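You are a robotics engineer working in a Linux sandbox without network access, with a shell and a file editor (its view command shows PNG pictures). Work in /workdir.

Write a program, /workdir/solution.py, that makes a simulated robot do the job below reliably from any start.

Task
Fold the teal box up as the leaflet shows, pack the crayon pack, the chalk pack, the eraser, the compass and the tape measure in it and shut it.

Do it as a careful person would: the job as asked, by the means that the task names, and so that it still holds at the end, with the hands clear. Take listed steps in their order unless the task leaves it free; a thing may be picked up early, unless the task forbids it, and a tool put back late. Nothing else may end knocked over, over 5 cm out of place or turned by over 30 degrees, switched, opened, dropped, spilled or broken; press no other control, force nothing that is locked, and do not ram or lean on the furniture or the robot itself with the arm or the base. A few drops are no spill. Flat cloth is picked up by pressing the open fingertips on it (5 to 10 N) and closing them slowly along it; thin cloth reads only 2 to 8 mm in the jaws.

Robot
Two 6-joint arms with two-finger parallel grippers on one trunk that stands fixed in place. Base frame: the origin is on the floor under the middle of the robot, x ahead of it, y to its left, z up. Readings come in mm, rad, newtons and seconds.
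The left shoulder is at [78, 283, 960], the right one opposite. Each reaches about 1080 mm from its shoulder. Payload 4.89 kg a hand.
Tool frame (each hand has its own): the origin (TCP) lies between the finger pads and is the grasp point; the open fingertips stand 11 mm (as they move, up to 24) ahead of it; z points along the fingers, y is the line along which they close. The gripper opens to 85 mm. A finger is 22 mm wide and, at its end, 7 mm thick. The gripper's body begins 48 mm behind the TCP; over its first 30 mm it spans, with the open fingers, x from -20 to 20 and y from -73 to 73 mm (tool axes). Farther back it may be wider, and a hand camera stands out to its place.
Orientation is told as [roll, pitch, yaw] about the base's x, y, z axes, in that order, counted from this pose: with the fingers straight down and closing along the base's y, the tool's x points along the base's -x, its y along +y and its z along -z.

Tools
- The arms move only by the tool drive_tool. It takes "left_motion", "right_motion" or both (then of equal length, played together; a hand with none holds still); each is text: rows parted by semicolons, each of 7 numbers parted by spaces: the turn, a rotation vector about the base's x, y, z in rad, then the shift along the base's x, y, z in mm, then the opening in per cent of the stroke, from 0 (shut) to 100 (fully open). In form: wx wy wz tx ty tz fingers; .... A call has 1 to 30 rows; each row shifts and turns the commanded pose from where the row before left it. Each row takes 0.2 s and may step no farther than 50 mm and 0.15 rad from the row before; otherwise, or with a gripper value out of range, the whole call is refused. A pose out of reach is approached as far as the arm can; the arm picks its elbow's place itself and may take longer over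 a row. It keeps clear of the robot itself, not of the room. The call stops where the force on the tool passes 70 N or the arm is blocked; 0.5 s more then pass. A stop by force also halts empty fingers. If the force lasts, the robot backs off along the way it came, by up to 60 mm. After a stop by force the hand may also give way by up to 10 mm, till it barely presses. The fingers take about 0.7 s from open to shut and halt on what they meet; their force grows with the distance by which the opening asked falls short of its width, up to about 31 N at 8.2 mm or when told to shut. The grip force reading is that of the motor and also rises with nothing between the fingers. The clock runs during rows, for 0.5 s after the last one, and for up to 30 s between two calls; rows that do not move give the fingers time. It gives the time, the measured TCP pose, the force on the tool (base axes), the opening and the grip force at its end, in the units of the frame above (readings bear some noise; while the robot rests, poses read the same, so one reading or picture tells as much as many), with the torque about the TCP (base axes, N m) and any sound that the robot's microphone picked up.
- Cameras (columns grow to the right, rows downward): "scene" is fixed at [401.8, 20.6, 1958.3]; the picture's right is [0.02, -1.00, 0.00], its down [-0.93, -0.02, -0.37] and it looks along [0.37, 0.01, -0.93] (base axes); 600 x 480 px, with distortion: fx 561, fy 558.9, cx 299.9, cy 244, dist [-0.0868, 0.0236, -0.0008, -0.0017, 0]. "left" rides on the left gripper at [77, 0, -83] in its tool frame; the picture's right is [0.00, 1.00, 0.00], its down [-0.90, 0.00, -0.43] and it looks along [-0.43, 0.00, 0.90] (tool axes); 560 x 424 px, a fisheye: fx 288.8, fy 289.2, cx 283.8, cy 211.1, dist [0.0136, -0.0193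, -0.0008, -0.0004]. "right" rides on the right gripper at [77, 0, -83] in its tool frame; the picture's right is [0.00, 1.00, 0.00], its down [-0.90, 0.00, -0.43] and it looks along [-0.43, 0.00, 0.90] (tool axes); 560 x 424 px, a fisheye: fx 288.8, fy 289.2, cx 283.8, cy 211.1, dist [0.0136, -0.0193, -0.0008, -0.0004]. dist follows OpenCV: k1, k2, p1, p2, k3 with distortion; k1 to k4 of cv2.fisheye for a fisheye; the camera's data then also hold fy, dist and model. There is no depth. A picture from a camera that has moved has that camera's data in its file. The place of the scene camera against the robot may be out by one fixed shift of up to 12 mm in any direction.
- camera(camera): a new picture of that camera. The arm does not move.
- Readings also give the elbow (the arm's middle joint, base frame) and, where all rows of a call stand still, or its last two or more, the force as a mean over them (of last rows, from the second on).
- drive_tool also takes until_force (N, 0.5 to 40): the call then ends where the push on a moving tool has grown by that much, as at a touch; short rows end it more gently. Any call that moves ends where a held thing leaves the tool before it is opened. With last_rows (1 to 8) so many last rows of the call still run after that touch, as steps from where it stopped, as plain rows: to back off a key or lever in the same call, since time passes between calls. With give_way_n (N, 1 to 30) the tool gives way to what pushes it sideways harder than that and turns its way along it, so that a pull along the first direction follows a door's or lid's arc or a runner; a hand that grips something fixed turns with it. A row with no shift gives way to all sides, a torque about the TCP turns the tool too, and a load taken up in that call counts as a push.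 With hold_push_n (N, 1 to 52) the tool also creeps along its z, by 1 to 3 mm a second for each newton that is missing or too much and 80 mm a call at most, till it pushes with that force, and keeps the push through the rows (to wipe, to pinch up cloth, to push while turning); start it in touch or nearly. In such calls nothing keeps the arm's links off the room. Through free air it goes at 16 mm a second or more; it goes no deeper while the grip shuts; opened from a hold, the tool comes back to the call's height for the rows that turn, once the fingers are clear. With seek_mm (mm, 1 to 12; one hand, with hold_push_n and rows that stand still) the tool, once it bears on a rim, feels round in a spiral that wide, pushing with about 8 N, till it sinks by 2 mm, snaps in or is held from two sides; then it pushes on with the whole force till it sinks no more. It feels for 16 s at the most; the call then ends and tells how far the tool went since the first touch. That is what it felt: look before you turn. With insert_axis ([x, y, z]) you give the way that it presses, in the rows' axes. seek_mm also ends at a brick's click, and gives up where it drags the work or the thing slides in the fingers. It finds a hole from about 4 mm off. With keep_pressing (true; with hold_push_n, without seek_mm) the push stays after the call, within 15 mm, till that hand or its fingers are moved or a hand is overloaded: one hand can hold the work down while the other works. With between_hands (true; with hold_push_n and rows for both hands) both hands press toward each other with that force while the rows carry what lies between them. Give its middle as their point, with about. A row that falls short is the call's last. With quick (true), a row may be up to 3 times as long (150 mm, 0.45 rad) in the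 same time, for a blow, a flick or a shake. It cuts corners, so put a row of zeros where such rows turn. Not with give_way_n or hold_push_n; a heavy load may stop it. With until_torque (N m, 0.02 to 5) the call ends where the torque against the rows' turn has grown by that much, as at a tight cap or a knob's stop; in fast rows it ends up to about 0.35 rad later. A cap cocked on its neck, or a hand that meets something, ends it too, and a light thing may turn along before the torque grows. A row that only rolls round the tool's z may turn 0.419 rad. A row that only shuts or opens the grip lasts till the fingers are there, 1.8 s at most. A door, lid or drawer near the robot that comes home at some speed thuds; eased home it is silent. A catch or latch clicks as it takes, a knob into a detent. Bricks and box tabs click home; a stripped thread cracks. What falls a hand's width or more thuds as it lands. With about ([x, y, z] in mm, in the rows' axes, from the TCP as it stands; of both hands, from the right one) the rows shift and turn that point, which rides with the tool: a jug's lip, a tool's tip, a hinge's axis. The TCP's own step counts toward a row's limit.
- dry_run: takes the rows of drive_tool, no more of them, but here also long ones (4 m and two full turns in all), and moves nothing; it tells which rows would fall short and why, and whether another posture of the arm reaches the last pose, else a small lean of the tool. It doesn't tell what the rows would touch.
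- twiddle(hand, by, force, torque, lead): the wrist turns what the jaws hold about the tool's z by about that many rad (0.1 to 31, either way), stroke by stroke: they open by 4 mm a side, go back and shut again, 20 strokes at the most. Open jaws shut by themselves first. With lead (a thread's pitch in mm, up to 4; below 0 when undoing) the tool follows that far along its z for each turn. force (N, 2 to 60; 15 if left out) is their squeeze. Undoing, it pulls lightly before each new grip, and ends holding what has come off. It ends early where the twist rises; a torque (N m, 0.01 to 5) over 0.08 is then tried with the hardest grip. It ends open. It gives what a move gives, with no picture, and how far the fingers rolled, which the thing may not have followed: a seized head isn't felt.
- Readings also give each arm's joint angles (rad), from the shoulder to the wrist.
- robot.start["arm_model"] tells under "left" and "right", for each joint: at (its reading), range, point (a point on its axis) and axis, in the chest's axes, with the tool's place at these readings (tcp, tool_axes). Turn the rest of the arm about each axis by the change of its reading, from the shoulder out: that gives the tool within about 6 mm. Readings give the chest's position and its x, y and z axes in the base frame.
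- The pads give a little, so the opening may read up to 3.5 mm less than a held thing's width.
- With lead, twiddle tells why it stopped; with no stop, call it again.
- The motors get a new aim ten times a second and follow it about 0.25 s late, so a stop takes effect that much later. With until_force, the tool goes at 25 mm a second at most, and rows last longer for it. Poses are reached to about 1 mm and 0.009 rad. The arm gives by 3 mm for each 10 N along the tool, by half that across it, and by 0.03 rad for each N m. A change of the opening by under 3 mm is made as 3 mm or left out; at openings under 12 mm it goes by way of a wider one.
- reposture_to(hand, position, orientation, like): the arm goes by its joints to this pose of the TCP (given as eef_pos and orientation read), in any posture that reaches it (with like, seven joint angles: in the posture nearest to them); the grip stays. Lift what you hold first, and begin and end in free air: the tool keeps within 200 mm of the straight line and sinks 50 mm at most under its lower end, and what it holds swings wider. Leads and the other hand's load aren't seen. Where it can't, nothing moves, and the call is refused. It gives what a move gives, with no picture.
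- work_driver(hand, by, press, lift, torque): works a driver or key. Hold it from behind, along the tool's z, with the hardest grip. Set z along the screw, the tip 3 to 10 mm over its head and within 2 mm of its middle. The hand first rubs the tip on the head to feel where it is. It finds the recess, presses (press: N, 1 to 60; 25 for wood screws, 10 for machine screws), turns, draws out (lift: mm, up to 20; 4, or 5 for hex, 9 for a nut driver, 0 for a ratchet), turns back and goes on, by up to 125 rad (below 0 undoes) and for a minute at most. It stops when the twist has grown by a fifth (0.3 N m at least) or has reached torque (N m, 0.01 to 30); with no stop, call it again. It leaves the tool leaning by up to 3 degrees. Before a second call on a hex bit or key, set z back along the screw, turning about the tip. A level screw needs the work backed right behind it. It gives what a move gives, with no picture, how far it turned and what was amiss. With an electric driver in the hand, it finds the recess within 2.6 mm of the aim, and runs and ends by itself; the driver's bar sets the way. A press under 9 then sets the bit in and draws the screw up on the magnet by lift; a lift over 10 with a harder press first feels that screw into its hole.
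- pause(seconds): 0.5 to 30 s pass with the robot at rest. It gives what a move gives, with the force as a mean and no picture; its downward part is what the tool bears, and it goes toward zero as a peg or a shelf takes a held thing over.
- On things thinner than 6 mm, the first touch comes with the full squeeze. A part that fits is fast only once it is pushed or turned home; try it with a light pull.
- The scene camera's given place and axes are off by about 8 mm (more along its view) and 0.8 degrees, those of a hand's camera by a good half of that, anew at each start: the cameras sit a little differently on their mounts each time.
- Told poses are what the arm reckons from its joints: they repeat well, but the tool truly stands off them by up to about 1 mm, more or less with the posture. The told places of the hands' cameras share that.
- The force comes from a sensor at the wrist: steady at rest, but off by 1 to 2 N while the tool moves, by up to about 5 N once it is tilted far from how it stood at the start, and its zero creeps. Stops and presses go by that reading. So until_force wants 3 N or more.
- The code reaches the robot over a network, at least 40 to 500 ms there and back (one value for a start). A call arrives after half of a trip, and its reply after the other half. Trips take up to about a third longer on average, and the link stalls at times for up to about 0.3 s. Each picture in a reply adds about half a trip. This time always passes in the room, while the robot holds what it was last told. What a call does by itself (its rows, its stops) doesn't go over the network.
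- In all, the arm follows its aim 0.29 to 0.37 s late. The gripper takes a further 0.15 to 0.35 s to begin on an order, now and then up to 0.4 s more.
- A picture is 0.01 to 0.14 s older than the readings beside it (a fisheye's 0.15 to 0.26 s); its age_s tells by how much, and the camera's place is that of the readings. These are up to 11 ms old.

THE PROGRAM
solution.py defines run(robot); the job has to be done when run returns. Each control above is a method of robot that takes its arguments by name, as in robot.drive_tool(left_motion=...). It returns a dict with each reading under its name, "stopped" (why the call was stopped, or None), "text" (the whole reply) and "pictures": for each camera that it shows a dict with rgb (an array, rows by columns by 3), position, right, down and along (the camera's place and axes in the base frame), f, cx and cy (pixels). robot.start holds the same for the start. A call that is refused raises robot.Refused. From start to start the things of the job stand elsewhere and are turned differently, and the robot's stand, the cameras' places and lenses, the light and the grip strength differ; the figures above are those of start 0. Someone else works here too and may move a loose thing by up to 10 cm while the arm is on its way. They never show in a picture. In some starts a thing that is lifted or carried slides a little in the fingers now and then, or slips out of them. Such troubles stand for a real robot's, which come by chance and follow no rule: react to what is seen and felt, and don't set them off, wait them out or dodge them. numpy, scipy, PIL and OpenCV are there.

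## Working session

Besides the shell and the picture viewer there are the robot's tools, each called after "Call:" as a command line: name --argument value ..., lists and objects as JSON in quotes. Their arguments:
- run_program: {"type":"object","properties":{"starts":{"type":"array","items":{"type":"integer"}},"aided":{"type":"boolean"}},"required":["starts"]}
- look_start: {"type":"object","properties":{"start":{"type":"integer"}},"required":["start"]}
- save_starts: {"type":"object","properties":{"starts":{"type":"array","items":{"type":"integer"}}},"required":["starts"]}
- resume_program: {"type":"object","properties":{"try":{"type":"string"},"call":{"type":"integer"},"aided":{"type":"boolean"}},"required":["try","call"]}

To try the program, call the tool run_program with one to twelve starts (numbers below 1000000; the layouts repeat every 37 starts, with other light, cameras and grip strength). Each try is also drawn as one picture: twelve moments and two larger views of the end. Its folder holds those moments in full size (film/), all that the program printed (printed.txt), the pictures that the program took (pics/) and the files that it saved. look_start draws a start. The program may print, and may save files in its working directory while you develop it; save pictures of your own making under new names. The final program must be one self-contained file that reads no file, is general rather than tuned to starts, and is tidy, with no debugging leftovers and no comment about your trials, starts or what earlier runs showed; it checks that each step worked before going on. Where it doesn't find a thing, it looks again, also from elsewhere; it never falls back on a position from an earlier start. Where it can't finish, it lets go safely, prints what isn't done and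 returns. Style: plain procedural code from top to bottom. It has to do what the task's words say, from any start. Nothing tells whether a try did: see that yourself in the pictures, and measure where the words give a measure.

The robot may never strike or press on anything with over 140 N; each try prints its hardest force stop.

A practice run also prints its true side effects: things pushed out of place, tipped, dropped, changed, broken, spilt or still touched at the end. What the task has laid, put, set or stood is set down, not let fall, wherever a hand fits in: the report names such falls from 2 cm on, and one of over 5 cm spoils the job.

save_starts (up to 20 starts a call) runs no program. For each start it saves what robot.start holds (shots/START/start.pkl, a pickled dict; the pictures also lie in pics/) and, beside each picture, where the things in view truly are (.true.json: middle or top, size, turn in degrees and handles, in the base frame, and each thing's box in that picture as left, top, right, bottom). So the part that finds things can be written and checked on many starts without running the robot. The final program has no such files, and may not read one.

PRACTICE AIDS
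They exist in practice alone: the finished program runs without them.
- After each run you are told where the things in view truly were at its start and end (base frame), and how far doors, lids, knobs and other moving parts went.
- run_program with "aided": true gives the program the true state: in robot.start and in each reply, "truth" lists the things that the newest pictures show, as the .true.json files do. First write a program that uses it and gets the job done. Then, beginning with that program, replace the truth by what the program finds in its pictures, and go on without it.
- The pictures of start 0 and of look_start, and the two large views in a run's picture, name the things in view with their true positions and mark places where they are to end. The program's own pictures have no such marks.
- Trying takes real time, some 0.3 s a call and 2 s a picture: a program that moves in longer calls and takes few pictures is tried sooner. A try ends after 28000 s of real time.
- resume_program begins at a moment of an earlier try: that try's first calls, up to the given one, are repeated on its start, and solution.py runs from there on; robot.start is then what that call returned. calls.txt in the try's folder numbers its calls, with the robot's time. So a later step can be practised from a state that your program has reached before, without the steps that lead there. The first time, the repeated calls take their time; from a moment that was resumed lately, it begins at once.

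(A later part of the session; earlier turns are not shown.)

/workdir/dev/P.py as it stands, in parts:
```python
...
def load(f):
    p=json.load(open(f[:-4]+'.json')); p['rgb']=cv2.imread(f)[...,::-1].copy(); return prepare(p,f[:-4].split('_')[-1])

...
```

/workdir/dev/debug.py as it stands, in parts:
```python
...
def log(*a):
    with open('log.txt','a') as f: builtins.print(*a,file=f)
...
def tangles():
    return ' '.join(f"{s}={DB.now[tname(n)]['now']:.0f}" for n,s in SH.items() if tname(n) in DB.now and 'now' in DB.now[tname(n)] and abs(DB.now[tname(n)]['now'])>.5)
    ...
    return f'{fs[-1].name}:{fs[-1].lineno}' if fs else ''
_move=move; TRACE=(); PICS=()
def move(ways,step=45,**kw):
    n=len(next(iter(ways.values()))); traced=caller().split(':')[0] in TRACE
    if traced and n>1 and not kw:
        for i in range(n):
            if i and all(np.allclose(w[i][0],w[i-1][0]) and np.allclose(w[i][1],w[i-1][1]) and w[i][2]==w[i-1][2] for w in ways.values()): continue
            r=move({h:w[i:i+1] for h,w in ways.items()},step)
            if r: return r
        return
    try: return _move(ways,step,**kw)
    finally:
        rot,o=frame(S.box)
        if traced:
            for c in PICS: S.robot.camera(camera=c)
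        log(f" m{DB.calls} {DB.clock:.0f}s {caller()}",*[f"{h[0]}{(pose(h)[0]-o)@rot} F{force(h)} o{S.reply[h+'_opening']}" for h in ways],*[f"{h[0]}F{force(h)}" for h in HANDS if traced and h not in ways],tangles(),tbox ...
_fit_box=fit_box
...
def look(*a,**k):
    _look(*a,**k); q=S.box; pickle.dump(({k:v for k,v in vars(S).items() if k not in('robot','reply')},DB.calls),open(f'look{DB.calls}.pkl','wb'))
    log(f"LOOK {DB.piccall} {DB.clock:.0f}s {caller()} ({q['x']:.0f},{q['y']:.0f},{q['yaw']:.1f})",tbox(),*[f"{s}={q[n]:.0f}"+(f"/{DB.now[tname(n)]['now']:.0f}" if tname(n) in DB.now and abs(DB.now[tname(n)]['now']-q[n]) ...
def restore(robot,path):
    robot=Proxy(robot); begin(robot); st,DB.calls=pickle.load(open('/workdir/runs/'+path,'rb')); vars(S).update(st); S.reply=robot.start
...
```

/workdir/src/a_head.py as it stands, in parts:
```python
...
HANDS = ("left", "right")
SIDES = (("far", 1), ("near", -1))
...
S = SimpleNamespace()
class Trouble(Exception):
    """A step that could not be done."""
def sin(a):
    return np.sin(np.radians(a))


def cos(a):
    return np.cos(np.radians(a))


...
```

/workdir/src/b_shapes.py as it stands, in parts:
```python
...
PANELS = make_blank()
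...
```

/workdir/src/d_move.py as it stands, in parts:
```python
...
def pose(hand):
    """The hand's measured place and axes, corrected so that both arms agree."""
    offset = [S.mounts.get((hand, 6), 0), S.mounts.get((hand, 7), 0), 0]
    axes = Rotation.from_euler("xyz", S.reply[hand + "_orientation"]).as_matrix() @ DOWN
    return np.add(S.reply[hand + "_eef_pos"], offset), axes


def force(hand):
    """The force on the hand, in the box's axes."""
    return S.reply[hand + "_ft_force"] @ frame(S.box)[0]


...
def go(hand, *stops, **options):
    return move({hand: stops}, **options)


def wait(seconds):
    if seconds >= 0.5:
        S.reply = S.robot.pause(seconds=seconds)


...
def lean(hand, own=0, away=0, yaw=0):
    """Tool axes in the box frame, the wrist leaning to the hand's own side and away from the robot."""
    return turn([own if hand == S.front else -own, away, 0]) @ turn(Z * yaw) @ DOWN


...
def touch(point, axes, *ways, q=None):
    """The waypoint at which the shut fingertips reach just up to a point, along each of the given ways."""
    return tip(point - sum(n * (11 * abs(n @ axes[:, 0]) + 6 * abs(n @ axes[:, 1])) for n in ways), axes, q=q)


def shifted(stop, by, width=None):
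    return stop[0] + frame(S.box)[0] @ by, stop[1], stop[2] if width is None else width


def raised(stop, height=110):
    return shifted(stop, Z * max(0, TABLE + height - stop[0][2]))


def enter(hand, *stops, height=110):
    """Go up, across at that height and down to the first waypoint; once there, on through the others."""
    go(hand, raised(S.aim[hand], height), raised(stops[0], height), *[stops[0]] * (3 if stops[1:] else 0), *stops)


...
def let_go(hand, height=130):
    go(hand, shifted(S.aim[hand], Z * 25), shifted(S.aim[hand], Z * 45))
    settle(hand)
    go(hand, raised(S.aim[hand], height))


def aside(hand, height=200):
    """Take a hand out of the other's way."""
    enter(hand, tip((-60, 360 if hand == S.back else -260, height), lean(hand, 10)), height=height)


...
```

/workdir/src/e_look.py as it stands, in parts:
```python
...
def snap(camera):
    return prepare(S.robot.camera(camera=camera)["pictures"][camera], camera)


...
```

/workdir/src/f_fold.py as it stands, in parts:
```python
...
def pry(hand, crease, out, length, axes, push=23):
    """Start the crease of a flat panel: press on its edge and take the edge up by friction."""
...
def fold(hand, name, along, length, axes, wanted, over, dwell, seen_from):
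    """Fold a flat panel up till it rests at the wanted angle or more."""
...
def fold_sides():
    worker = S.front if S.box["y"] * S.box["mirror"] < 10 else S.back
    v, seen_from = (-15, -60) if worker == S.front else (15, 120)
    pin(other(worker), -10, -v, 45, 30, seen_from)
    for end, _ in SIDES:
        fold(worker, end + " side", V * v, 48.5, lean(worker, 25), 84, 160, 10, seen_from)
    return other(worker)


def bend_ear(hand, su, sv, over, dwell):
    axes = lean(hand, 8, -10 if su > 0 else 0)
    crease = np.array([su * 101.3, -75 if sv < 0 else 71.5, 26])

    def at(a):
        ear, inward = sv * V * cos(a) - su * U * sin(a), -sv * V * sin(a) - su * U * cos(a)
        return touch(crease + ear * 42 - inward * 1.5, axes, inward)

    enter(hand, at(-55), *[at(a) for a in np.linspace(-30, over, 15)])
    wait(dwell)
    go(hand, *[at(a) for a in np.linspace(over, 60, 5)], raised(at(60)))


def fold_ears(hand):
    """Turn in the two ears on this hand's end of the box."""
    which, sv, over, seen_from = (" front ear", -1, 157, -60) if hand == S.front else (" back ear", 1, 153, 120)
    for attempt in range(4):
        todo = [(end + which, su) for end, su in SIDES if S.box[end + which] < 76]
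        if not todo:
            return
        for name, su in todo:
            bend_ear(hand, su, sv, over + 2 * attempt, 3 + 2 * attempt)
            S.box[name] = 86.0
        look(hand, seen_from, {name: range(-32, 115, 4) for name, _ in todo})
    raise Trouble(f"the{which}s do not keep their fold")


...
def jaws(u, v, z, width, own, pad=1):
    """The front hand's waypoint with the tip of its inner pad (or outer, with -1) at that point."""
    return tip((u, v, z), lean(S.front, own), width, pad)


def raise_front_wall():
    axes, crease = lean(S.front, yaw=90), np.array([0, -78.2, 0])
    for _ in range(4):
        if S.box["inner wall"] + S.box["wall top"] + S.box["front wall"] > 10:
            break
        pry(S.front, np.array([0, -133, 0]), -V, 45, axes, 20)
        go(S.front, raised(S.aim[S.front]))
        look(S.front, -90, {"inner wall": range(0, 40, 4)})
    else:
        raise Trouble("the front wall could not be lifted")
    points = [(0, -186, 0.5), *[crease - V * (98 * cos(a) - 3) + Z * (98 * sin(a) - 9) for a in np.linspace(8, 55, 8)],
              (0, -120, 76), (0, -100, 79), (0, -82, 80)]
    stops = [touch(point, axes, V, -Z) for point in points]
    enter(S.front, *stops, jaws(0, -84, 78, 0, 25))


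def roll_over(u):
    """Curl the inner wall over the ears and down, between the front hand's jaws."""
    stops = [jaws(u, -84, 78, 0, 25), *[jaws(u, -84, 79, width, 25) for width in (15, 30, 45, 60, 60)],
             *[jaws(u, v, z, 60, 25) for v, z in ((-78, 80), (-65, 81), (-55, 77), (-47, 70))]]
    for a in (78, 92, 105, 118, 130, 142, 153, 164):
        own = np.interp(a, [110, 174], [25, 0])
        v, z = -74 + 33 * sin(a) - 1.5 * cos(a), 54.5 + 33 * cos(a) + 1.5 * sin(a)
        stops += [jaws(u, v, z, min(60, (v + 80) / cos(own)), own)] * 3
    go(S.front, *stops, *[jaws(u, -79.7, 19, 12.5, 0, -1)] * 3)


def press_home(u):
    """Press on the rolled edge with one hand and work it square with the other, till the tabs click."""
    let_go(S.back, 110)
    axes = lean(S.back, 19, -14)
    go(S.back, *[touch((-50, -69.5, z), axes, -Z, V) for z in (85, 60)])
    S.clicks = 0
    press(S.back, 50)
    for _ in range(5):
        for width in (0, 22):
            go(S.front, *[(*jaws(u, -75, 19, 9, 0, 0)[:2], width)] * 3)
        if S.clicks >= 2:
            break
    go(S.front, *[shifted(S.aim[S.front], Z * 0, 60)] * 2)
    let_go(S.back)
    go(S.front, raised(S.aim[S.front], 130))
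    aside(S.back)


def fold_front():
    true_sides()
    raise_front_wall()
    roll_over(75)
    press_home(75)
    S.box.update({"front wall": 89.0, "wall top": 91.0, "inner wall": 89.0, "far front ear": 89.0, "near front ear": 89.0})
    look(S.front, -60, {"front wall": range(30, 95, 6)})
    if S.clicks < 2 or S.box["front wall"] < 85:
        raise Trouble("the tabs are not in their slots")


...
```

```bash
cd /workdir; for s in 20 31 1; do echo == $s; dev/l 049 $s "LOOK.*raise_front" 150 | sed -e 's/ [FN]be=[0-9]*//g' | head -19; done
```

```text
== 20
LOOK 103 281s raise_front_wall:767 (760,4,7.4) d(-1.2,2.1,-0.4) Fs=87 Ns=91 Ffe=90/88 Nfe=93/91/85/86 in=14
 m105 291s raise_front_wall:773 r[-0 -94 101] F[-1 -1 0] Fs=88 Ffe=89 Nfe=91 fw=78 top=6 in=23 d(-1.3,1.1,-0.4) 
 m109 304s roll_over:784 r[75 -70 50] F[-1 9 11] o17 Fs=90 Ns=90 Ffe=90 fw=89 top=96 in=63 d(-1.3,1.1,-0.4) 
 m109 304s roll_over:784 r[75 -70 50] F[-1 9 11] o17 Fs=90 Ns=90 Ffe=90 fw=89 top=96 in=63 d(-1.3,1.1,-0.4) 
 m109 304s roll_over:784 r[75 -70 50] F[-1 9 11] o17 Fs=90 Ns=90 Ffe=90 fw=89 top=96 in=63 d(-1.3,1.1,-0.4) 
 m110 305s let_go:420 l[-2 56 53] F[0 0 -0] Fs=90 Ns=90 Ffe=90 fw=89 top=96 in=63 d(-0.6,-1.0,-0.4) 
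 m111 306s let_go:422 l[-2 57 110] F[0 0 0] Fs=90 Ns=90 Ffe=90 fw=89 top=96 in=63 d(-0.7,-2.0,-0.4) 
 m112 308s press_home:791 l[-55 -67 87] F[0 0 -0] Fs=90 Ns=90 Ffe=90 Nfe=90 fw=89 top=96 in=63 d(-0.7,-2.0,-0.4) 
 m113 309s press:406 l[-55 -67 73] F[-5 6 38] Fs=90 Ns=90 Ffe=90 Nfe=90 fw=89 top=97 in=63 d(-0.7,-2.0,-0.4) 
 m114 311s press_home:796 r[76 -73 50] F[2 5 11] o18 Fs=90 Ns=90 Ffe=90 Nfe=90 fw=89 top=97 in=62 d(0.3,-2.1,-0.4) 
 m115 313s press_home:796 r[76 -73 50] F[1 2 0] o22 Fs=90 Ns=90 Ffe=90 Nfe=90 fw=89 top=97 in=53 d(0.3,-2.1,-0.4) 
 m116 314s press_home:796 r[77 -74 50] F[0 -1 3] o17 Fs=90 Ns=90 Ffe=90 Nfe=90 fw=89 top=97 in=62 d(0.3,-2.1,-0.4) 
 m117 316s press_home:796 r[76 -72 50] F[1 2 1] o22 Fs=90 Ns=90 Ffe=90 Nfe=90 fw=89 top=97 in=53 d(0.1,-3.1,-0.4) 
 m118 318s press_home:796 r[76 -74 50] F[0 -0 1] o18 Fs=90 Ns=90 Ffe=90 Nfe=90 fw=89 top=97 in=62 d(0.1,-3.1,-0.4) 
 m119 320s press_home:796 r[76 -73 49] F[0 2 0] o22 Fs=90 Ns=90 Ffe=90 Nfe=90 fw=89 top=98 in=53 d(1.1,-3.2,-0.4) 
 m120 322s press_home:796 r[76 -74 50] F[1 -1 0] o18 Fs=90 Ns=91 Ffe=90 Nfe=90 fw=89 top=97 in=61 d(1.1,-3.2,-0.4) 
 m121 323s press_home:796 r[76 -73 50] F[-0 2 2] o22 Fs=90 Ns=91 Ffe=90 Nfe=90 fw=89 top=98 in=51 d(1.1,-3.2,-0.4) 
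 m122 325s press_home:796 r[76 -74 50] F[0 -2 2] o17 Fs=90 Ns=91 Ffe=90 Nfe=90 fw=89 top=97 in=62 d(1.1,-3.2,-0.4) 
 m123 327s press_home:796 r[76 -73 50] F[-0 2 0] o22 Fs=90 Ns=91 Ffe=90 Nfe=90 fw=89 top=98 in=52 d(1.1,-3.2,-0.4) 
== 31
LOOK 96 281s raise_front_wall:767 (740,78,-7.9) d(0.6,2.3,-0.1) Fs=89 Ns=90 Ffe=87 Nfe=88/91 in=12
 m98 292s raise_front_wall:773 r[0 -95 100] F[-1 -2 0] Fs=88 Ffe=89 Nfe=89 fw=80 top=5 in=19 d(0.7,1.3,-0.1) 
 m100 302s roll_over:784 r[77 -72 50] F[1 -1 12] o36 Fs=88 Ns=90 Ffe=89 fw=82 top=27 in=72 d(0.7,1.3,-0.1) 
 m101 303s let_go:420 l[-1 55 54] F[0 1 0] Fs=88 Ns=90 Ffe=89 fw=82 top=26 in=74 d(0.7,1.3,-0.1) 
 m102 304s let_go:422 l[-1 55 110] F[0 1 0] Fs=88 Ns=90 Ffe=89 fw=82 top=25 in=75 d(0.7,1.3,-0.1) 
 m103 306s press_home:791 l[-56 -68 88] F[0 1 0] Fs=88 Ns=90 Ffe=89 Nfe=89 fw=82 top=24 in=77 d(0.7,1.3,-0.1) 
 m104 309s press:406 l[-54 -65 73] F[-3 8 38] Fs=89 Ns=90 Ffe=89 Nfe=89 fw=83 top=39 in=97 d(0.7,1.3,-0.1) 
 m105 311s press_home:796 r[77 -75 46] F[1 -3 4] o35 Fs=90 Ns=90 Ffe=90 Nfe=90 fw=90 top=43 in=126 d(-6.7,-3.8,4.9) 
 m106 318s press_home:796 r[76 -76 48] F[-0 -2 3] o35 Fs=90 Ns=90 Ffe=90 Nfe=90 fw=90 top=33 in=128 d(-6.4,-12.8,5.9) 
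 m107 325s press_home:796 r[76 -76 48] F[-0 -2 3] o35 Fs=90 Ns=90 Ffe=90 Nfe=90 fw=90 top=33 in=128 d(-6.4,-12.8,5.9) 
 m108 331s press_home:796 r[76 -76 48] F[0 -2 3] o35 Fs=90 Ns=90 Ffe=90 Nfe=90 fw=90 top=33 in=128 d(-6.4,-12.8,5.9) 
 m109 337s press_home:796 r[76 -76 48] F[-0 -2 3] o35 Fs=90 Ns=90 Ffe=90 Nfe=90 fw=90 top=33 in=128 d(-6.4,-12.8,5.9) 
 m110 344s press_home:796 r[76 -76 48] F[0 -2 0] o34 Fs=90 Ns=90 Ffe=90 Nfe=90 fw=90 top=32 in=128 d(-6.3,-13.8,5.9) 
 m111 350s press_home:796 r[76 -76 48] F[0 -1 -0] o34 Fs=90 Ns=90 Ffe=90 Nfe=90 fw=90 top=32 in=128 d(-6.3,-13.8,5.9) 
 m112 356s press_home:796 r[76 -76 48] F[-0 -2 0] o34 Fs=90 Ns=90 Ffe=90 Nfe=90 fw=90 top=32 in=128 d(-6.3,-13.8,5.9) 
 m113 363s press_home:796 r[76 -76 48] F[-0 -2 -0] o34 Fs=90 Ns=90 Ffe=90 Nfe=90 fw=90 top=32 in=128 d(-6.3,-13.8,5.9) 
 m114 369s press_home:796 r[76 -76 48] F[-0 -2 0] o34 Fs=90 Ns=90 Ffe=90 Nfe=90 fw=90 top=32 in=128 d(-6.3,-13.8,5.9) 
 m115 372s press_home:799 r[76 -75 49] F[0 0 0] o60 Fs=89 Ns=90 Ffe=89 Nfe=89 fw=86 top=29 in=113 d(-10.8,-24.5,11.9) 
 m116 373s let_go:420 l[-55 -67 83] F[0 1 -0] Fs=89 Ns=90 Ffe=87 Nfe=88 fw=56 top=21 in=77 d(-17.2,-15.3,14.9) 
== 1
LOOK 95 247s raise_front_wall:767 (762,122,0.6) d(-0.6,1.8,0.4) Fs=89 Ns=90 Ffe=88 Nfe=85/85/86 in=15
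 m97 257s raise_front_wall:773 l[0 -94 99] F[0 -1 0] Fs=89 Ffe=89 Nfe=88 fw=78 top=6 in=26 d(-0.6,1.8,0.4) 
 m100 269s roll_over:784 l[74 -71 46] F[-1 8 4] o16 Fs=90 Ns=90 Ffe=90 fw=90 top=30 in=132 d(-0.6,-0.2,0.4) 
 m100 269s roll_over:784 l[74 -71 46] F[-1 8 4] o16 Fs=90 Ns=90 Ffe=90 fw=90 top=30 in=132 d(-0.6,-0.2,0.4) 
 m101 270s let_go:420 r[-2 56 51] F[0 -2 -2] Fs=90 Ns=90 Ffe=90 fw=90 top=32 in=131 d(0.4,-3.1,0.4) 
 m102 271s let_go:422 r[-2 56 110] F[-0 -1 -1] Fs=90 Ns=90 Ffe=90 fw=90 top=32 in=131 d(0.4,-3.1,0.4) 
 m103 273s press_home:791 r[-55 -67 87] F[0 -0 -0] Fs=90 Ns=90 Ffe=90 Nfe=90 fw=90 top=33 in=130 d(0.4,-3.1,0.4) 
 m104 275s press:406 r[-54 -65 75] F[1 1 3] Fs=90 Ns=90 Ffe=90 Nfe=90 fw=90 top=69 in=111 d(1.4,-4.1,-0.6) stopped in row 6 (left hand):
 m105 278s press:406 r[-54 -66 74] F[-8 6 47] Fs=90 Ns=90 Ffe=90 Nfe=90 fw=89 top=72 in=101 d(1.4,-4.1,0.4) 
 m106 279s press_home:796 l[75 -78 45] F[2 0 -0] o13 Fs=90 Ns=90 Ffe=90 Nfe=90 fw=89 top=72 in=101 d(1.4,-4.1,0.4) 
 m107 281s press_home:796 l[75 -79 45] F[0 -0 0] o22 Fs=90 Ns=90 Ffe=90 Nfe=90 fw=89 top=72 in=101 d(2.4,-5.1,0.4) 
 m108 283s press_home:796 l[76 -78 45] F[2 1 -0] o13 Fs=90 Ns=90 Ffe=90 Nfe=90 fw=89 top=72 in=102 d(2.4,-5.1,0.4) 
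 m109 284s press_home:796 l[75 -79 46] F[0 0 -0] o22 Fs=90 Ns=90 Ffe=90 Nfe=90 fw=89 top=72 in=101 d(2.4,-5.1,0.4) 
 m110 286s press_home:796 l[75 -78 46] F[-1 0 1] o12 Fs=90 Ns=90 Ffe=90 Nfe=90 fw=89 top=72 in=102 d(2.4,-5.1,0.4) 
 m111 288s press_home:796 l[75 -78 45] F[0 -0 0] o22 Fs=90 Ns=90 Ffe=90 Nfe=90 fw=89 top=72 in=102 d(2.4,-5.1,0.4) 
 m112 290s press_home:796 l[76 -78 45] F[1 1 -0] o12 Fs=90 Ns=90 Ffe=90 Nfe=90 fw=89 top=72 in=102 d(2.4,-5.1,0.4) 
 m113 291s press_home:796 l[75 -79 45] F[0 0 -0] o22 Fs=90 Ns=90 Ffe=90 Nfe=90 fw=89 top=72 in=102 d(2.4,-5.1,-0.6) 
 m114 293s press_home:796 l[75 -78 45] F[0 -1 0] o12 Fs=90 Ns=90 Ffe=90 Nfe=90 fw=89 top=72 in=102 d(2.4,-5.1,-0.6) 
 m115 295s press_home:796 l[75 -79 46] F[0 0 -0] o21 Fs=90 Ns=90 Ffe=90 Nfe=90 fw=89 top=72 in=102 d(2.5,-6.1,-0.6) 
```

```bash
cd /workdir; python3 - <<'E'
p='src/f_fold.py'; s=open(p).read()
a=s.index('def bend_ear('); b=s.index('def fold_ears(')
s=s[:a]+'''def bend_ear(hand, su, sv, over, dwell):
    """Swing an ear in with the very fingertip, low down and rising, so that its side stays upright."""
    crease = np.array([su * 101.3, -75 if sv < 0 else 71.5, 0])

    def at(a):
        ear, inward = sv * V * cos(a) - su * U * sin(a), -sv * V * sin(a) - su * U * cos(a)
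        axes = lean(hand, 8 + 7 * max(0, sin(a)), 5 * su * cos(a))
        return touch(crease + ear * 42 - inward * 1.5 + Z * np.interp(a, [-20, 70], [20, 27]), axes, inward)

    first = S.box[("far" if su > 0 else "near") + (" front ear" if sv < 0 else " back ear")]
    enter(hand, at(first - 24), *[at(a) for a in np.linspace(first - 10, over, 17)])
    wait(dwell)
    go(hand, *[at(a) for a in np.linspace(over, 60, 5)], raised(at(60)))


'''+s[b:]
s=s.replace("fold(worker, end + \" side\", V * v, 48.5, lean(worker, 25), 84, 160, 10, seen_from)","fold(worker, end + \" side\", V * v, 48.5, lean(worker, 25), 83, 158 + 2 * su, 10, seen_from)").replace("    for end, _ in SIDES:\n        fold(worker","    for end, su in SIDES:\n        fold(worker")
a=s.index('def roll_over('); b=s.index('def fold_front(')
s=s[:a]+'''def roll_over(u):
    """Curl the inner wall over the ears and down with one finger, while the other backs the front wall."""
    go(S.front, jaws(u, -84, 78, 0, 25), *[jaws(u, -84, 79, width, 25) for width in (16, 32, 48, 48, 48)],
       *[jaws(u, v, z, 48, 25) for v, z in ((-78, 80), (-65, 80), (-56, 75), (-49, 68))])
    for a in (78, 92, 105, 118, 130, 142, 153, 164):
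        own = np.interp(a, [110, 174], [25, 0])
        v, z = -74 + 30 * sin(a) - 1.5 * cos(a), 54.5 + 30 * cos(a) + 1.5 * sin(a)
        stop = jaws(u, v, z, (v + 80) / cos(own), own)
        go(S.front, (*S.aim[S.front][:2], stop[2]), stop, stop)


def press_home(u):
    """Press on the rolled edge with one hand and pinch it square with the other, till the tabs click."""
    pinch = jaws(u, -75, 19, 9, 0, 0)[:2]
    go(S.front, jaws(u, -79.7, 19, 14, 0, -1), *[(*pinch, 0)] * 3)
    let_go(S.back, 110)
    axes = lean(S.back, 19, -14)
    ridge = [touch((-50, -69.5, z), axes, -Z, V) for z in (85, 60, 52, 49, 46, 43, 40, 37)]
    go(S.back, *ridge[:2])
    S.clicks = 0
    for _ in range(3):
        for stop in ridge[2:]:
            go(S.back, stop)
        go(S.front, *[(*pinch, 22)] * 3)
        if S.clicks >= 2:
            break
        go(S.back, ridge[2])
        go(S.front, *[(*pinch, 0)] * 3)
    go(S.front, *[shifted(S.aim[S.front], Z * 0, 60)] * 2)
    let_go(S.back)
    go(S.front, raised(S.aim[S.front], 130))
    aside(S.back)


'''+s[b:]
a=s.index('def raise_front_wall('); b=s.index('def roll_over(')
s=s[:a]+'''def start_inner_wall():
    for _ in range(4):
        if S.box["inner wall"] + S.box["wall top"] + S.box["front wall"] > 10:
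            return
        pry(S.front, np.array([0, -133, 0]), -V, 45, lean(S.front, yaw=90), 20)
        go(S.front, raised(S.aim[S.front]))
        look(S.front, -90, {"inner wall": range(0, 40, 4)})
    raise Trouble("the front wall could not be lifted")


def raise_front_wall():
    axes, crease = lean(S.front, yaw=90), np.array([0, -78.2, 0])
    points = [(0, -186, 0.5), *[crease - V * (98 * cos(a) - 3) + Z * (98 * sin(a) - 9) for a in np.linspace(8, 55, 8)],
              (0, -120, 76), (0, -100, 79), (0, -82, 80)]
    enter(S.front, *[touch(point, axes, V, -Z) for point in points], jaws(0, -84, 78, 0, 25))


'''+s[b:]
s=s.replace("    raise_front_wall()\n    roll","    start_inner_wall()\n    raise_front_wall()\n    roll")
open(p,'w').write(s)
p='dev/debug.py'; s=open(p).read()
s=s.replace("if traced and n>1 and not kw:","if traced and n>1 and not kw and SPLIT:").replace("TRACE=();","TRACE=(); SPLIT=True;")
s=s.replace("""*[f"{h[0]}F{force(h)}" for h in HANDS""","""*[f"{h[0]}F{force(h)}o{S.reply[h+'_opening']}" for h in HANDS""")
open(p,'w').write(s)
E
cat > dev/extra.py <<'E'
TRACE=('roll_over','press_home'); SPLIT=False
def run(robot):
    c=robot.start['clock']; y=robot.start['right_eef_pos'][1]
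    for name,n in (('049_start20',103),('049_start31',96),('049_start1',95),('047_start0',107)):
        f=pickle.load(open(f'/workdir/runs/{name}/fit_{n:03d}.pkl','rb'))
        t=float([l for l in open(f'/workdir/runs/{name}/calls.txt') if l.split()[0]==str(n)][0].split()[1])
        if abs(t-c)<.25: break
    restore(robot,name+'/stage2.pkl'); S.box={**dict.fromkeys(PANELS,0.),**f[2]}
    S.aim={h:(*pose(h),0) for h in HANDS}
    raise_front_wall(); roll_over(75); press_home(75)
    snap(S.front); log(tangles())
E
dev/b 4; grep -h "^103 \|^96 \|^95 " runs/049_start{20,31,1}/calls.txt
```

```text
95 269.0 s drive_tool
96 270.3 s drive_tool
103 281.4 s camera
95 281.3 s drive_tool
96 281.4 s camera
103 306.1 s drive_tool
95 247.1 s camera
96 254.3 s drive_tool
103 272.9 s drive_tool
```

Call:
resume_program --try "049_start20" --call 103 --aided true

```text
start 20: the program ran to its end; ended at 361 s after 50 calls; force stops 0; side effects: none; picture: runs/051_start20/film.png
truly, at the start (base frame, mm): teal box middle [773.0, 2.0, 741.0], turned 6.0 degrees; crayon pack middle [793.0, 480.0, 749.0], turned -132.0 degrees; teal box inside top [773.0, 4.0, 743.0], turned 6.0 degrees; chalk pack middle [739.0, 342.0, 750.0], turned 17.0 degrees; eraser middle [844.0, -263.0, 748.0], turned 102.0 degrees; compass middle [914.0, -237.0, 748.0], turned -104.0 degrees; tape measure middle [891.0, -418.0, 749.0], turned 46.0 degrees; teal box left lid wing middle [637.0, 188.0, 741.0], turned to 0.0 degrees (shut 90.0, open 0.0); teal box left front ear middle [659.0, -113.0, 741.0], turned to -0.0 degrees (shut 90.0, open 0.0); teal box left back ear middle [637.0, 89.0, 741.0], turned to 0.0 degrees (shut 90.0, open 0.0); teal box inner wall middle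 [789.0, -152.0, 741.0], turned to -0.0 degrees (shut 90.0, open 0.0); teal box left side middle [648.0, -11.0, 741.0], turned to 0.0 degrees (shut 90.0, open 0.0); teal box lid middle [752.0, 198.0, 741.0], turned to 0.0 degrees (shut 90.0, open 0.0); teal box wall top middle [787.0, -125.0, 741.0], turned to -0.0 degrees (shut 90.0, open 0.0); teal box lid flap middle [742.0, 288.0, 741.0], turned to 0.0 degrees (shut 90.0, open 0.0); teal box back wall middle [762.0, 103.0, 741.0], turned to -0.0 degrees (shut 90.0, open 0.0)
truly, at the end (base frame, mm): teal box middle [762.0, -1.0, 742.0], turned 7.0 degrees; crayon pack middle [793.0, 480.0, 749.0], turned -132.0 degrees; teal box inside top [762.0, 1.0, 743.0], turned 7.0 degrees; chalk pack middle [739.0, 342.0, 750.0], turned 17.0 degrees; eraser middle [844.0, -263.0, 748.0], turned 102.0 degrees; compass middle [914.0, -237.0, 748.0], turned -104.0 degrees; tape measure middle [891.0, -418.0, 749.0], turned 46.0 degrees; teal box inner wall middle [772.0, -85.0, 799.0], turned to 35.5 degrees (shut 90.0, open 0.0); teal box wall top middle [775.0, -105.0, 783.0], turned to 56.9 degrees (shut 90.0, open 0.0); teal box right side middle [863.0, 12.0, 766.0], turned to 88.2 degrees (shut 90.0, open 0.0); teal box front wall middle [773.0, -92.0, 760.0], turned to 51.7 degrees (shut 90.0, open 0.0); teal box right back ear middle [827.0, 83.0, 766.0], turned to 84.6 degrees (shut 90.0, open 0.0); teal box left front ear middle [699.0, -83.0, 765.0], turned to 89.4 degrees (shut 90.0, open 0.0); teal box left side middle [661.0, -13.0, 766.0], turned to 90.3 degrees (shut 90.0, open 0.0); teal box back wall middle [749.0, 99.0, 742.0], turned to -0.0 degrees (shut 90.0, open 0.0); teal box left back ear middle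 [679.0, 65.0, 765.0], turned to 86.0 degrees (shut 90.0, open 0.0)
truly, parts that move: teal box left lid wing turns from 90 (shut) to 0 (open) degrees: 0 at the start, 0 to 0 on the way, 0 at the end; teal box left front ear turns from 90 (shut) to 0 (open) degrees: -0 at the start, -59.1 to 155 on the way, 89.4 at the end; teal box left back ear turns from 90 (shut) to 0 (open) degrees: 0 at the start, -59.1 to 151.1 on the way, 86 at the end; teal box inner wall turns from 90 (shut) to 0 (open) degrees: -0 at the start, -0 to 63.6 on the way, 35.5 at the end; teal box left side turns from 90 (shut) to 0 (open) degrees: 0 at the start, 0 to 154.7 on the way, 90.3 at the end; teal box lid turns from 90 (shut) to 0 (open) degrees: 0 at the start, -0.3 to 0.1 on the way, -0.3 at the end; teal box wall top turns from 90 (shut) to 0 (open) degrees: -0 at the start, -0 to 97 on the way, 56.9 at the end; teal box lid flap turns from 90 (shut) to 0 (open) degrees: 0 at the start, 0 to 0 on the way, 0 at the end
```

```bash
cd /workdir; dev/l 051 20 " m" 150 | sed -e 's/ [FN]be=[0-9]*//g; s/ [FN]fe=9[01]//g;s/ [FN]s=9[01]//g; s/[a-z_]*:[0-9]* //'
```

```text
 m92 291s r[-0 -94 99] F[0 -1 0] Fs=88 Ffe=89 fw=78 top=6 in=22 d(-1.3,1.1,-0.4) 
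 m93 294s r[75 -79 79] F[-0 -1 6] o50 lF[-1 3 29]o0 Fs=88 fw=91 top=16 in=37 d(-1.3,1.1,-0.4) 
 m94 296s r[75 -71 77] F[0 -1 7] o42 lF[-1 3 29]o0 Fs=88 fw=91 top=25 in=39 d(-1.3,1.1,-0.4) 
 m95 298s r[75 -71 69] F[1 -1 6] o41 lF[-1 3 29]o0 Fs=88 fw=90 top=40 in=43 d(-1.3,1.1,-0.4) 
 m96 299s r[74 -71 62] F[1 -0 6] o40 lF[-1 3 29]o0 Fs=88 fw=90 top=55 in=43 d(-1.3,1.1,-0.4) 
 m97 301s r[75 -71 58] F[0 -0 4] o36 lF[-1 3 29]o0 Fs=88 fw=90 top=69 in=40 d(-1.3,1.1,-0.4) 
 m98 302s r[75 -70 55] F[-1 0 4] o31 lF[-1 3 29]o0 Fs=89 fw=89 top=81 in=40 d(-1.3,1.1,-0.4) 
 m100 306s r[74 -71 53] F[-1 4 4] o27 lF[-1 2 29]o0 Ffe=89 fw=87 top=89 in=47 d(-1.3,1.1,-0.4) 
 m100 306s r[74 -71 53] F[-1 4 4] o27 lF[-1 2 29]o0 Ffe=89 fw=87 top=89 in=47 d(-1.3,1.1,-0.4) 
 m102 310s r[75 -72 51] F[-0 3 4] o22 lF[-1 2 29]o0 fw=88 top=96 in=52 d(-1.3,1.1,-0.4) 
 m102 310s r[75 -72 51] F[-0 3 4] o22 lF[-1 2 29]o0 fw=88 top=96 in=52 d(-1.3,1.1,-0.4) 
 m103 311s r[75 -71 50] F[1 5 4] o17 lF[-1 2 29]o0 fw=89 top=97 in=62 d(-1.3,1.1,-0.4) 
 m104 313s r[75 -70 51] F[-1 11 16] o17 lF[0 1 28]o0 fw=89 top=97 in=62 d(-1.3,1.1,-0.4) 
 m105 314s l[-2 56 54] F[0 0 0] fw=89 top=97 in=62 d(0.3,-2.1,-0.4) 
 m106 316s l[-2 57 109] F[0 0 -0] fw=89 top=97 in=62 d(0.3,-2.1,-0.4) 
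 m107 318s l[-55 -68 87] F[0 0 0] rF[-0 5 16]o17 fw=89 top=96 in=63 d(0.3,-2.1,-0.4) 
 m108 319s l[-55 -68 78] F[0 0 0] rF[-2 4 18]o17 fw=89 top=96 in=63 d(0.1,-3.1,0.6) 
 m109 320s l[-55 -67 76] F[0 0 -0] rF[-3 4 17]o17 fw=89 top=96 in=63 d(0.1,-3.1,0.6) 
 m110 320s l[-55 -67 74] F[0 0 2] rF[-1 4 15]o17 fw=89 top=96 in=63 d(0.1,-3.1,0.6) 
 m111 322s l[-55 -67 74] F[-0 1 7] rF[-1 3 16]o17 fw=89 top=96 in=63 d(0.1,-3.1,0.6) 
 m112 322s l[-55 -67 74] F[-1 1 13] rF[-0 4 15]o17 fw=89 top=96 in=63 d(0.1,-3.1,0.6) 
 m113 323s l[-55 -67 73] F[-2 3 18] rF[-0 3 15]o17 fw=89 top=96 in=63 d(0.1,-3.1,0.6) 
 m114 326s r[76 -73 51] F[-1 2 1] o23 lF[-2 1 18]o0 fw=89 top=97 in=53 d(0.1,-3.1,-0.4) 
 m115 328s l[-56 -68 79] F[0 0 -0] rF[0 1 2]o23 fw=88 top=95 in=52 d(1.0,-4.2,-0.4) 
 m116 330s r[77 -73 51] F[-0 0 3] o17 lF[0 0 -0]o0 fw=89 top=96 in=63 d(1.1,-3.2,0.6) 
 m117 331s l[-55 -68 79] F[0 0 -0] rF[-1 0 3]o17 fw=89 top=96 in=63 d(1.1,-3.2,0.6) 
 m118 332s l[-56 -68 76] F[0 0 -0] rF[0 0 1]o17 fw=89 top=96 in=64 d(1.1,-3.2,0.6) 
 m119 333s l[-56 -68 74] F[0 0 2] rF[0 0 2]o17 fw=89 top=96 in=64 d(1.1,-3.2,0.6) 
 m120 334s l[-56 -68 74] F[-0 -1 6] rF[0 -0 2]o17 fw=89 top=96 in=64 d(1.1,-3.2,0.6) 
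 m121 335s l[-56 -68 74] F[-1 1 11] rF[1 -0 1]o17 fw=89 top=96 in=64 d(1.1,-3.2,0.6) 
 m122 336s l[-56 -68 74] F[-2 2 17] rF[1 -0 0]o17 fw=89 top=96 in=64 d(1.1,-3.2,0.6) 
 m123 337s r[76 -72 51] F[0 2 1] o22 lF[-2 0 17]o0 fw=89 top=97 in=52 d(1.1,-3.2,-0.4) 
 m124 339s l[-55 -67 79] F[0 0 -0] rF[0 0 0]o23 fw=88 top=95 in=52 d(1.9,-5.3,-0.4) 
 m125 342s r[76 -73 51] F[1 0 0] o17 lF[0 0 -0]o0 fw=89 top=96 in=63 d(1.3,-2.2,-0.4) 
 m126 343s l[-55 -67 79] F[0 0 -0] rF[0 0 0]o17 fw=89 top=96 in=63 d(1.3,-2.2,-0.4) 
 m127 344s l[-55 -67 76] F[0 0 0] rF[0 -0 0]o17 fw=89 top=96 in=63 d(0.3,-2.1,-0.4) 
 m128 345s l[-55 -67 74] F[0 -0 2] rF[0 0 -0]o17 fw=89 top=96 in=63 d(0.3,-2.1,-0.4) 
 m129 346s l[-55 -67 74] F[-0 1 6] rF[1 0 -0]o17 fw=89 top=96 in=63 d(0.3,-2.1,-0.4) 
 m130 347s l[-55 -67 74] F[-1 2 12] rF[1 -0 -0]o17 fw=89 top=96 in=63 d(0.3,-2.1,-0.4) 
 m131 348s l[-55 -67 74] F[-3 3 17] rF[2 0 -0]o17 fw=89 top=96 in=63 d(0.3,-2.1,-0.4) 
 m132 350s r[75 -72 52] F[1 2 1] o22 lF[-2 1 17]o0 fw=89 top=97 in=51 d(1.1,-3.2,-0.4) 
 m133 350s l[-55 -68 78] F[0 0 -0] rF[-0 1 2]o22 fw=88 top=96 in=52 d(1.1,-3.2,-0.4) 
 m134 352s r[75 -73 52] F[-0 0 2] o17 lF[0 0 -0]o0 fw=89 top=96 in=63 d(1.3,-2.2,-0.4) 
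 m135 354s r[75 -73 51] F[0 0 0] o60 lF[0 0 -0]o0 Ffe=89 Nfe=89 fw=83 top=79 in=45 d(1.0,-4.2,-0.4) 
 m136 355s l[-55 -68 123] F[1 0 -0] Ffe=89 Nfe=89 fw=83 top=78 in=45 d(1.0,-4.2,-0.4) 
 m137 356s l[-56 -68 130] F[0 -0 -0] Ffe=89 Nfe=89 fw=83 top=78 in=45 d(1.0,-4.2,-0.4) 
 m138 357s r[74 -76 127] F[-0 0 -1] o60 lF[0 0 -0]o0 Fs=88 Ffe=88 Nfe=89 fw=52 top=57 in=36 d(1.1,-3.2,-0.4) 
 m139 361s l[-60 364 225] F[0 -0 0] Fs=88 Ffe=88 Nfe=89 fw=52 top=57 in=36 d(1.1,-3.2,-0.4) 
Fs=88 Ffe=88 Nfe=89 fw=52 top=57 in=36
```

```bash
cd /workdir && ls && ls src dev && wc -l src/*.py && cat src/a_head.py src/b_shapes.py
```

```text
dev
pics
runs
shots
solution.py
src
start0
v
dev:
P.py
__pycache__
avg.py
b
cam.py
debug.py
edge.py
extra.py
geo.py
kin.py
l
lib.py
mont.py
room.py
st.py
top.py
zoom.py

src:
a_head.py
b_shapes.py
c_see.py
d_move.py
e_look.py
f_fold.py
g_pack.py
h_shut.py
i_run.py
   43 src/a_head.py
  113 src/b_shapes.py
  149 src/c_see.py
  130 src/d_move.py
  101 src/e_look.py
  331 src/f_fold.py
   16 src/g_pack.py
   47 src/h_shut.py
   28 src/i_run.py
  958 total
"""Fold the teal mailer box, pack five things into it and shut it.

Box frame (mm): origin on the table under the middle of the box's floor, u away from the
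robot, v toward the lid, z up. Where the lid lies to the robot's right, the frame is a mirror
image and the hands swap their parts. Angles are in degrees; a fold angle is 0 when flat.
"""
import re
from types import SimpleNamespace

import cv2
import numpy as np
from scipy.spatial.transform import Rotation

TABLE = 740.0
U, V, Z = np.eye(3)
DOWN = np.diag([-1.0, 1.0, -1.0])
HANDS = ("left", "right")
SIDES = (("far", 1), ("near", -1))

# What the program knows as it goes: the last reply, the hands' aims, the box, the cameras.
S = SimpleNamespace()


class Trouble(Exception):
    """A step that could not be done."""


def sin(a):
    return np.sin(np.radians(a))


def cos(a):
    return np.cos(np.radians(a))


def turn(vector):
    return Rotation.from_rotvec(np.radians(vector)).as_matrix()


def wrap(a, period=360):
    return (a + period / 2) % period - period / 2


# ---------------------------------------------------------------- shapes

def slab(outline, low, high, cuts="", bare=False):
    """A convex slab as half-spaces, with points along its rims. Edges marked x are cuts without colour."""
    a = np.array(outline, float)
    step = np.roll(a, -1, 0) - a
    length = np.linalg.norm(step, axis=1)
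    along = step / length[:, None]
    out = along[:, ::-1] * (1, -1)
    out *= np.sign(((a - a.mean(0)) * out).sum(1))[:, None]
    planes, painted = np.zeros((18, 4)), np.full(18, not bare)
    planes[:2] = (0, 0, 1, high), (0, 0, -1, -low)
    planes[2:len(a) + 2, :2], planes[2:len(a) + 2, 3] = out, (out * a).sum(1)
    for i, mark in enumerate(cuts):
        painted[i + 2] = mark != "x"
        planes[i + 2, 3] += mark != "x"
    rim = [(*(a[i] + step[i] * (k + 0.5) / n), z, *along[i], 0)
           for i, n in enumerate(np.ceil(length / 9).astype(int)) for k in range(n) for z in (low, high)]
    return SimpleNamespace(planes=planes, painted=painted, rim=np.array(rim), outline=a)


def band(half0, v0, half1, v1):
    return [(-half0, v0), (half0, v0), (half1, v1), (-half1, v1)]


def disc(radius):
    return [(radius * cos(a), radius * sin(a)) for a in np.arange(0, 360, 22.5)]


def make_blank():
    """The panels of the box: name -> (shape, parent, a point of its crease, the way it sticks out)."""
    def panel(outline, cuts, parent=None, u=0, v=0, out=U):
        return slab(outline, 0, 3, cuts), parent, np.array([u, v, 1.5]), out

    panels = {
        "floor": panel(band(101.3, -78.2, 101.3, 75), "----"),
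        "front wall": panel(band(102, -78.2, 102, -126.2), "-x-x", "floor", 0, -78.2, -V),
        "wall top": panel(band(99, -126.2, 99, -133), "-x-x", "front wall", 0, -126.2, -V),
        "inner wall": panel(band(98.8, -133, 96, -178.2), "-xxx", "wall top", 0, -133, -V),
        "back wall": panel(band(101, 75, 101, 123), "-x-x", "floor", 0, 75, V),
        "lid": panel(band(97, 123, 97, 266), "----", "back wall", 0, 123, V),
        "flap": panel(band(92.3, 266, 81, 306.5), "-xxx", "lid", 0, 266, V)}
    for end, s in SIDES:
        side = np.array([(101.3, -75), (149.7, -75), (149.7, 71.5), (101.3, 71.5)]) * (s, 1)
        front = np.array([(106, -75), (147.7, -75), (147.7, -114), (138, -133.7), (106, -133.7)]) * (s, 1)
        back = np.array([(106, 71.5), (147.7, 71.5), (147.7, 107), (138, 127.2), (106, 127.2)]) * (s, 1)
        wing = np.array([(97, 260), (97, 129.5), (112, 136.5), (125.5, 152), (137.2, 175), (137.2, 244.5)]) * (s, 1)
        tab = np.array([(38, -178), (74, -178), (74, -181), (38, -181)]) * (s, 1)
        slot = np.array([(38.2, -73.5), (74.2, -73.5), (74.2, -68.5), (38.2, -68.5)]) * (s, 1)
        panels[end + " slot"] = slab(slot, 2.9, 3.1, bare=True), "floor", Z, U
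        panels[end + " tab"] = panel(tab, "-xxx", "inner wall", 0, -178, -V)
        panels[end + " side"] = panel(side, "-x--", "floor", s * 101.3, 0, s * U)
        panels[end + " front ear"] = panel(front, "-xxxx", end + " side", 0, -75, -V)
        panels[end + " back ear"] = panel(back, "-xxxx", end + " side", 0, 71.5, V)
        panels[end + " wing"] = panel(wing, "-xxxxx", "lid", s * 97, 0, s * U)
    return panels


PANELS = make_blank()

# The things to pack: size, the part of them that the cameras go by, and its colour.
THINGS = {
    "crayon pack": ((90, 46, 18), slab(band(45, -23, 45, 23), 0, 18), "orange"),
    "chalk pack": ((84, 36, 20), slab(band(42, -18, 42, 18), 0, 20), "white"),
    "eraser": ((56, 26, 17), slab(band(28, -13, 28, 13), 0, 17), "pink"),
    "compass": ((48, 48, 17), slab(disc(20.5), 16, 17), "white"),
    "tape measure": ((50, 50, 19), slab(disc(25.3), 2, 16), "yellow")}

WOOD = np.array([180, 140, 100], np.float32)


def frame(q):
    """Axes and origin of the box or thing described by q: its name, x, y, z, yaw, mirror and folds."""
    return turn(Z * q["yaw"]) * (1, q["mirror"], 1), np.array([q["x"], q["y"], TABLE + q["z"]])


def place(name, x, y, yaw=0.0, z=0.0):
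    return dict(name=name, x=x, y=y, z=z, yaw=yaw, mirror=1)


def parts(q):
    """The slabs of the box or thing, each with its turn and shift in the base frame."""
    base = frame(q)
    if q["name"] in THINGS:
        return [(THINGS[q["name"]][1], *base)]
    placed = {}
    for name, (shape, parent, crease, out) in PANELS.items():
        rot, shift = placed[parent][1:] if parent else base
        fold = turn(np.array([out[1], -out[0], 0]) * q.get(name, 0))
        placed[name] = shape, rot @ fold, shift + rot @ (crease - fold @ crease)
    return list(placed.values())


def cast(q, origin, points):
    """For the rays from origin through points: how far they get, and whether they meet colour."""
    placed = parts(q)
    count = max(len(shape.outline) for shape, _, _ in placed) + 2
    normals = np.array([shape.planes[:count, :3] @ rot.T for shape, rot, _ in placed])
    gaps = np.array([shape.planes[:count, 3] - n @ (origin - shift) for (shape, _, shift), n in zip(placed, normals)])
    rays = points - origin
    rays /= np.linalg.norm(rays, axis=1, keepdims=True)
    rates = (rays @ normals.reshape(-1, 3).T).reshape(len(rays), *gaps.shape)
    with np.errstate(divide="ignore", invalid="ignore"):
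        times = gaps / rates
    entries = np.where(rates < 0, times, -np.inf)
    depth = entries.max(2)
    depth[(depth > np.where(rates > 0, times, np.inf).min(2)) | (depth < 0)] = np.inf
    first = depth.argmin(1)
    face = entries[np.arange(len(rays)), first].argmax(1)
    depth = depth.min(1)
    return depth, np.array([shape.painted for shape, _, _ in placed])[first, face] & np.isfinite(depth)
```

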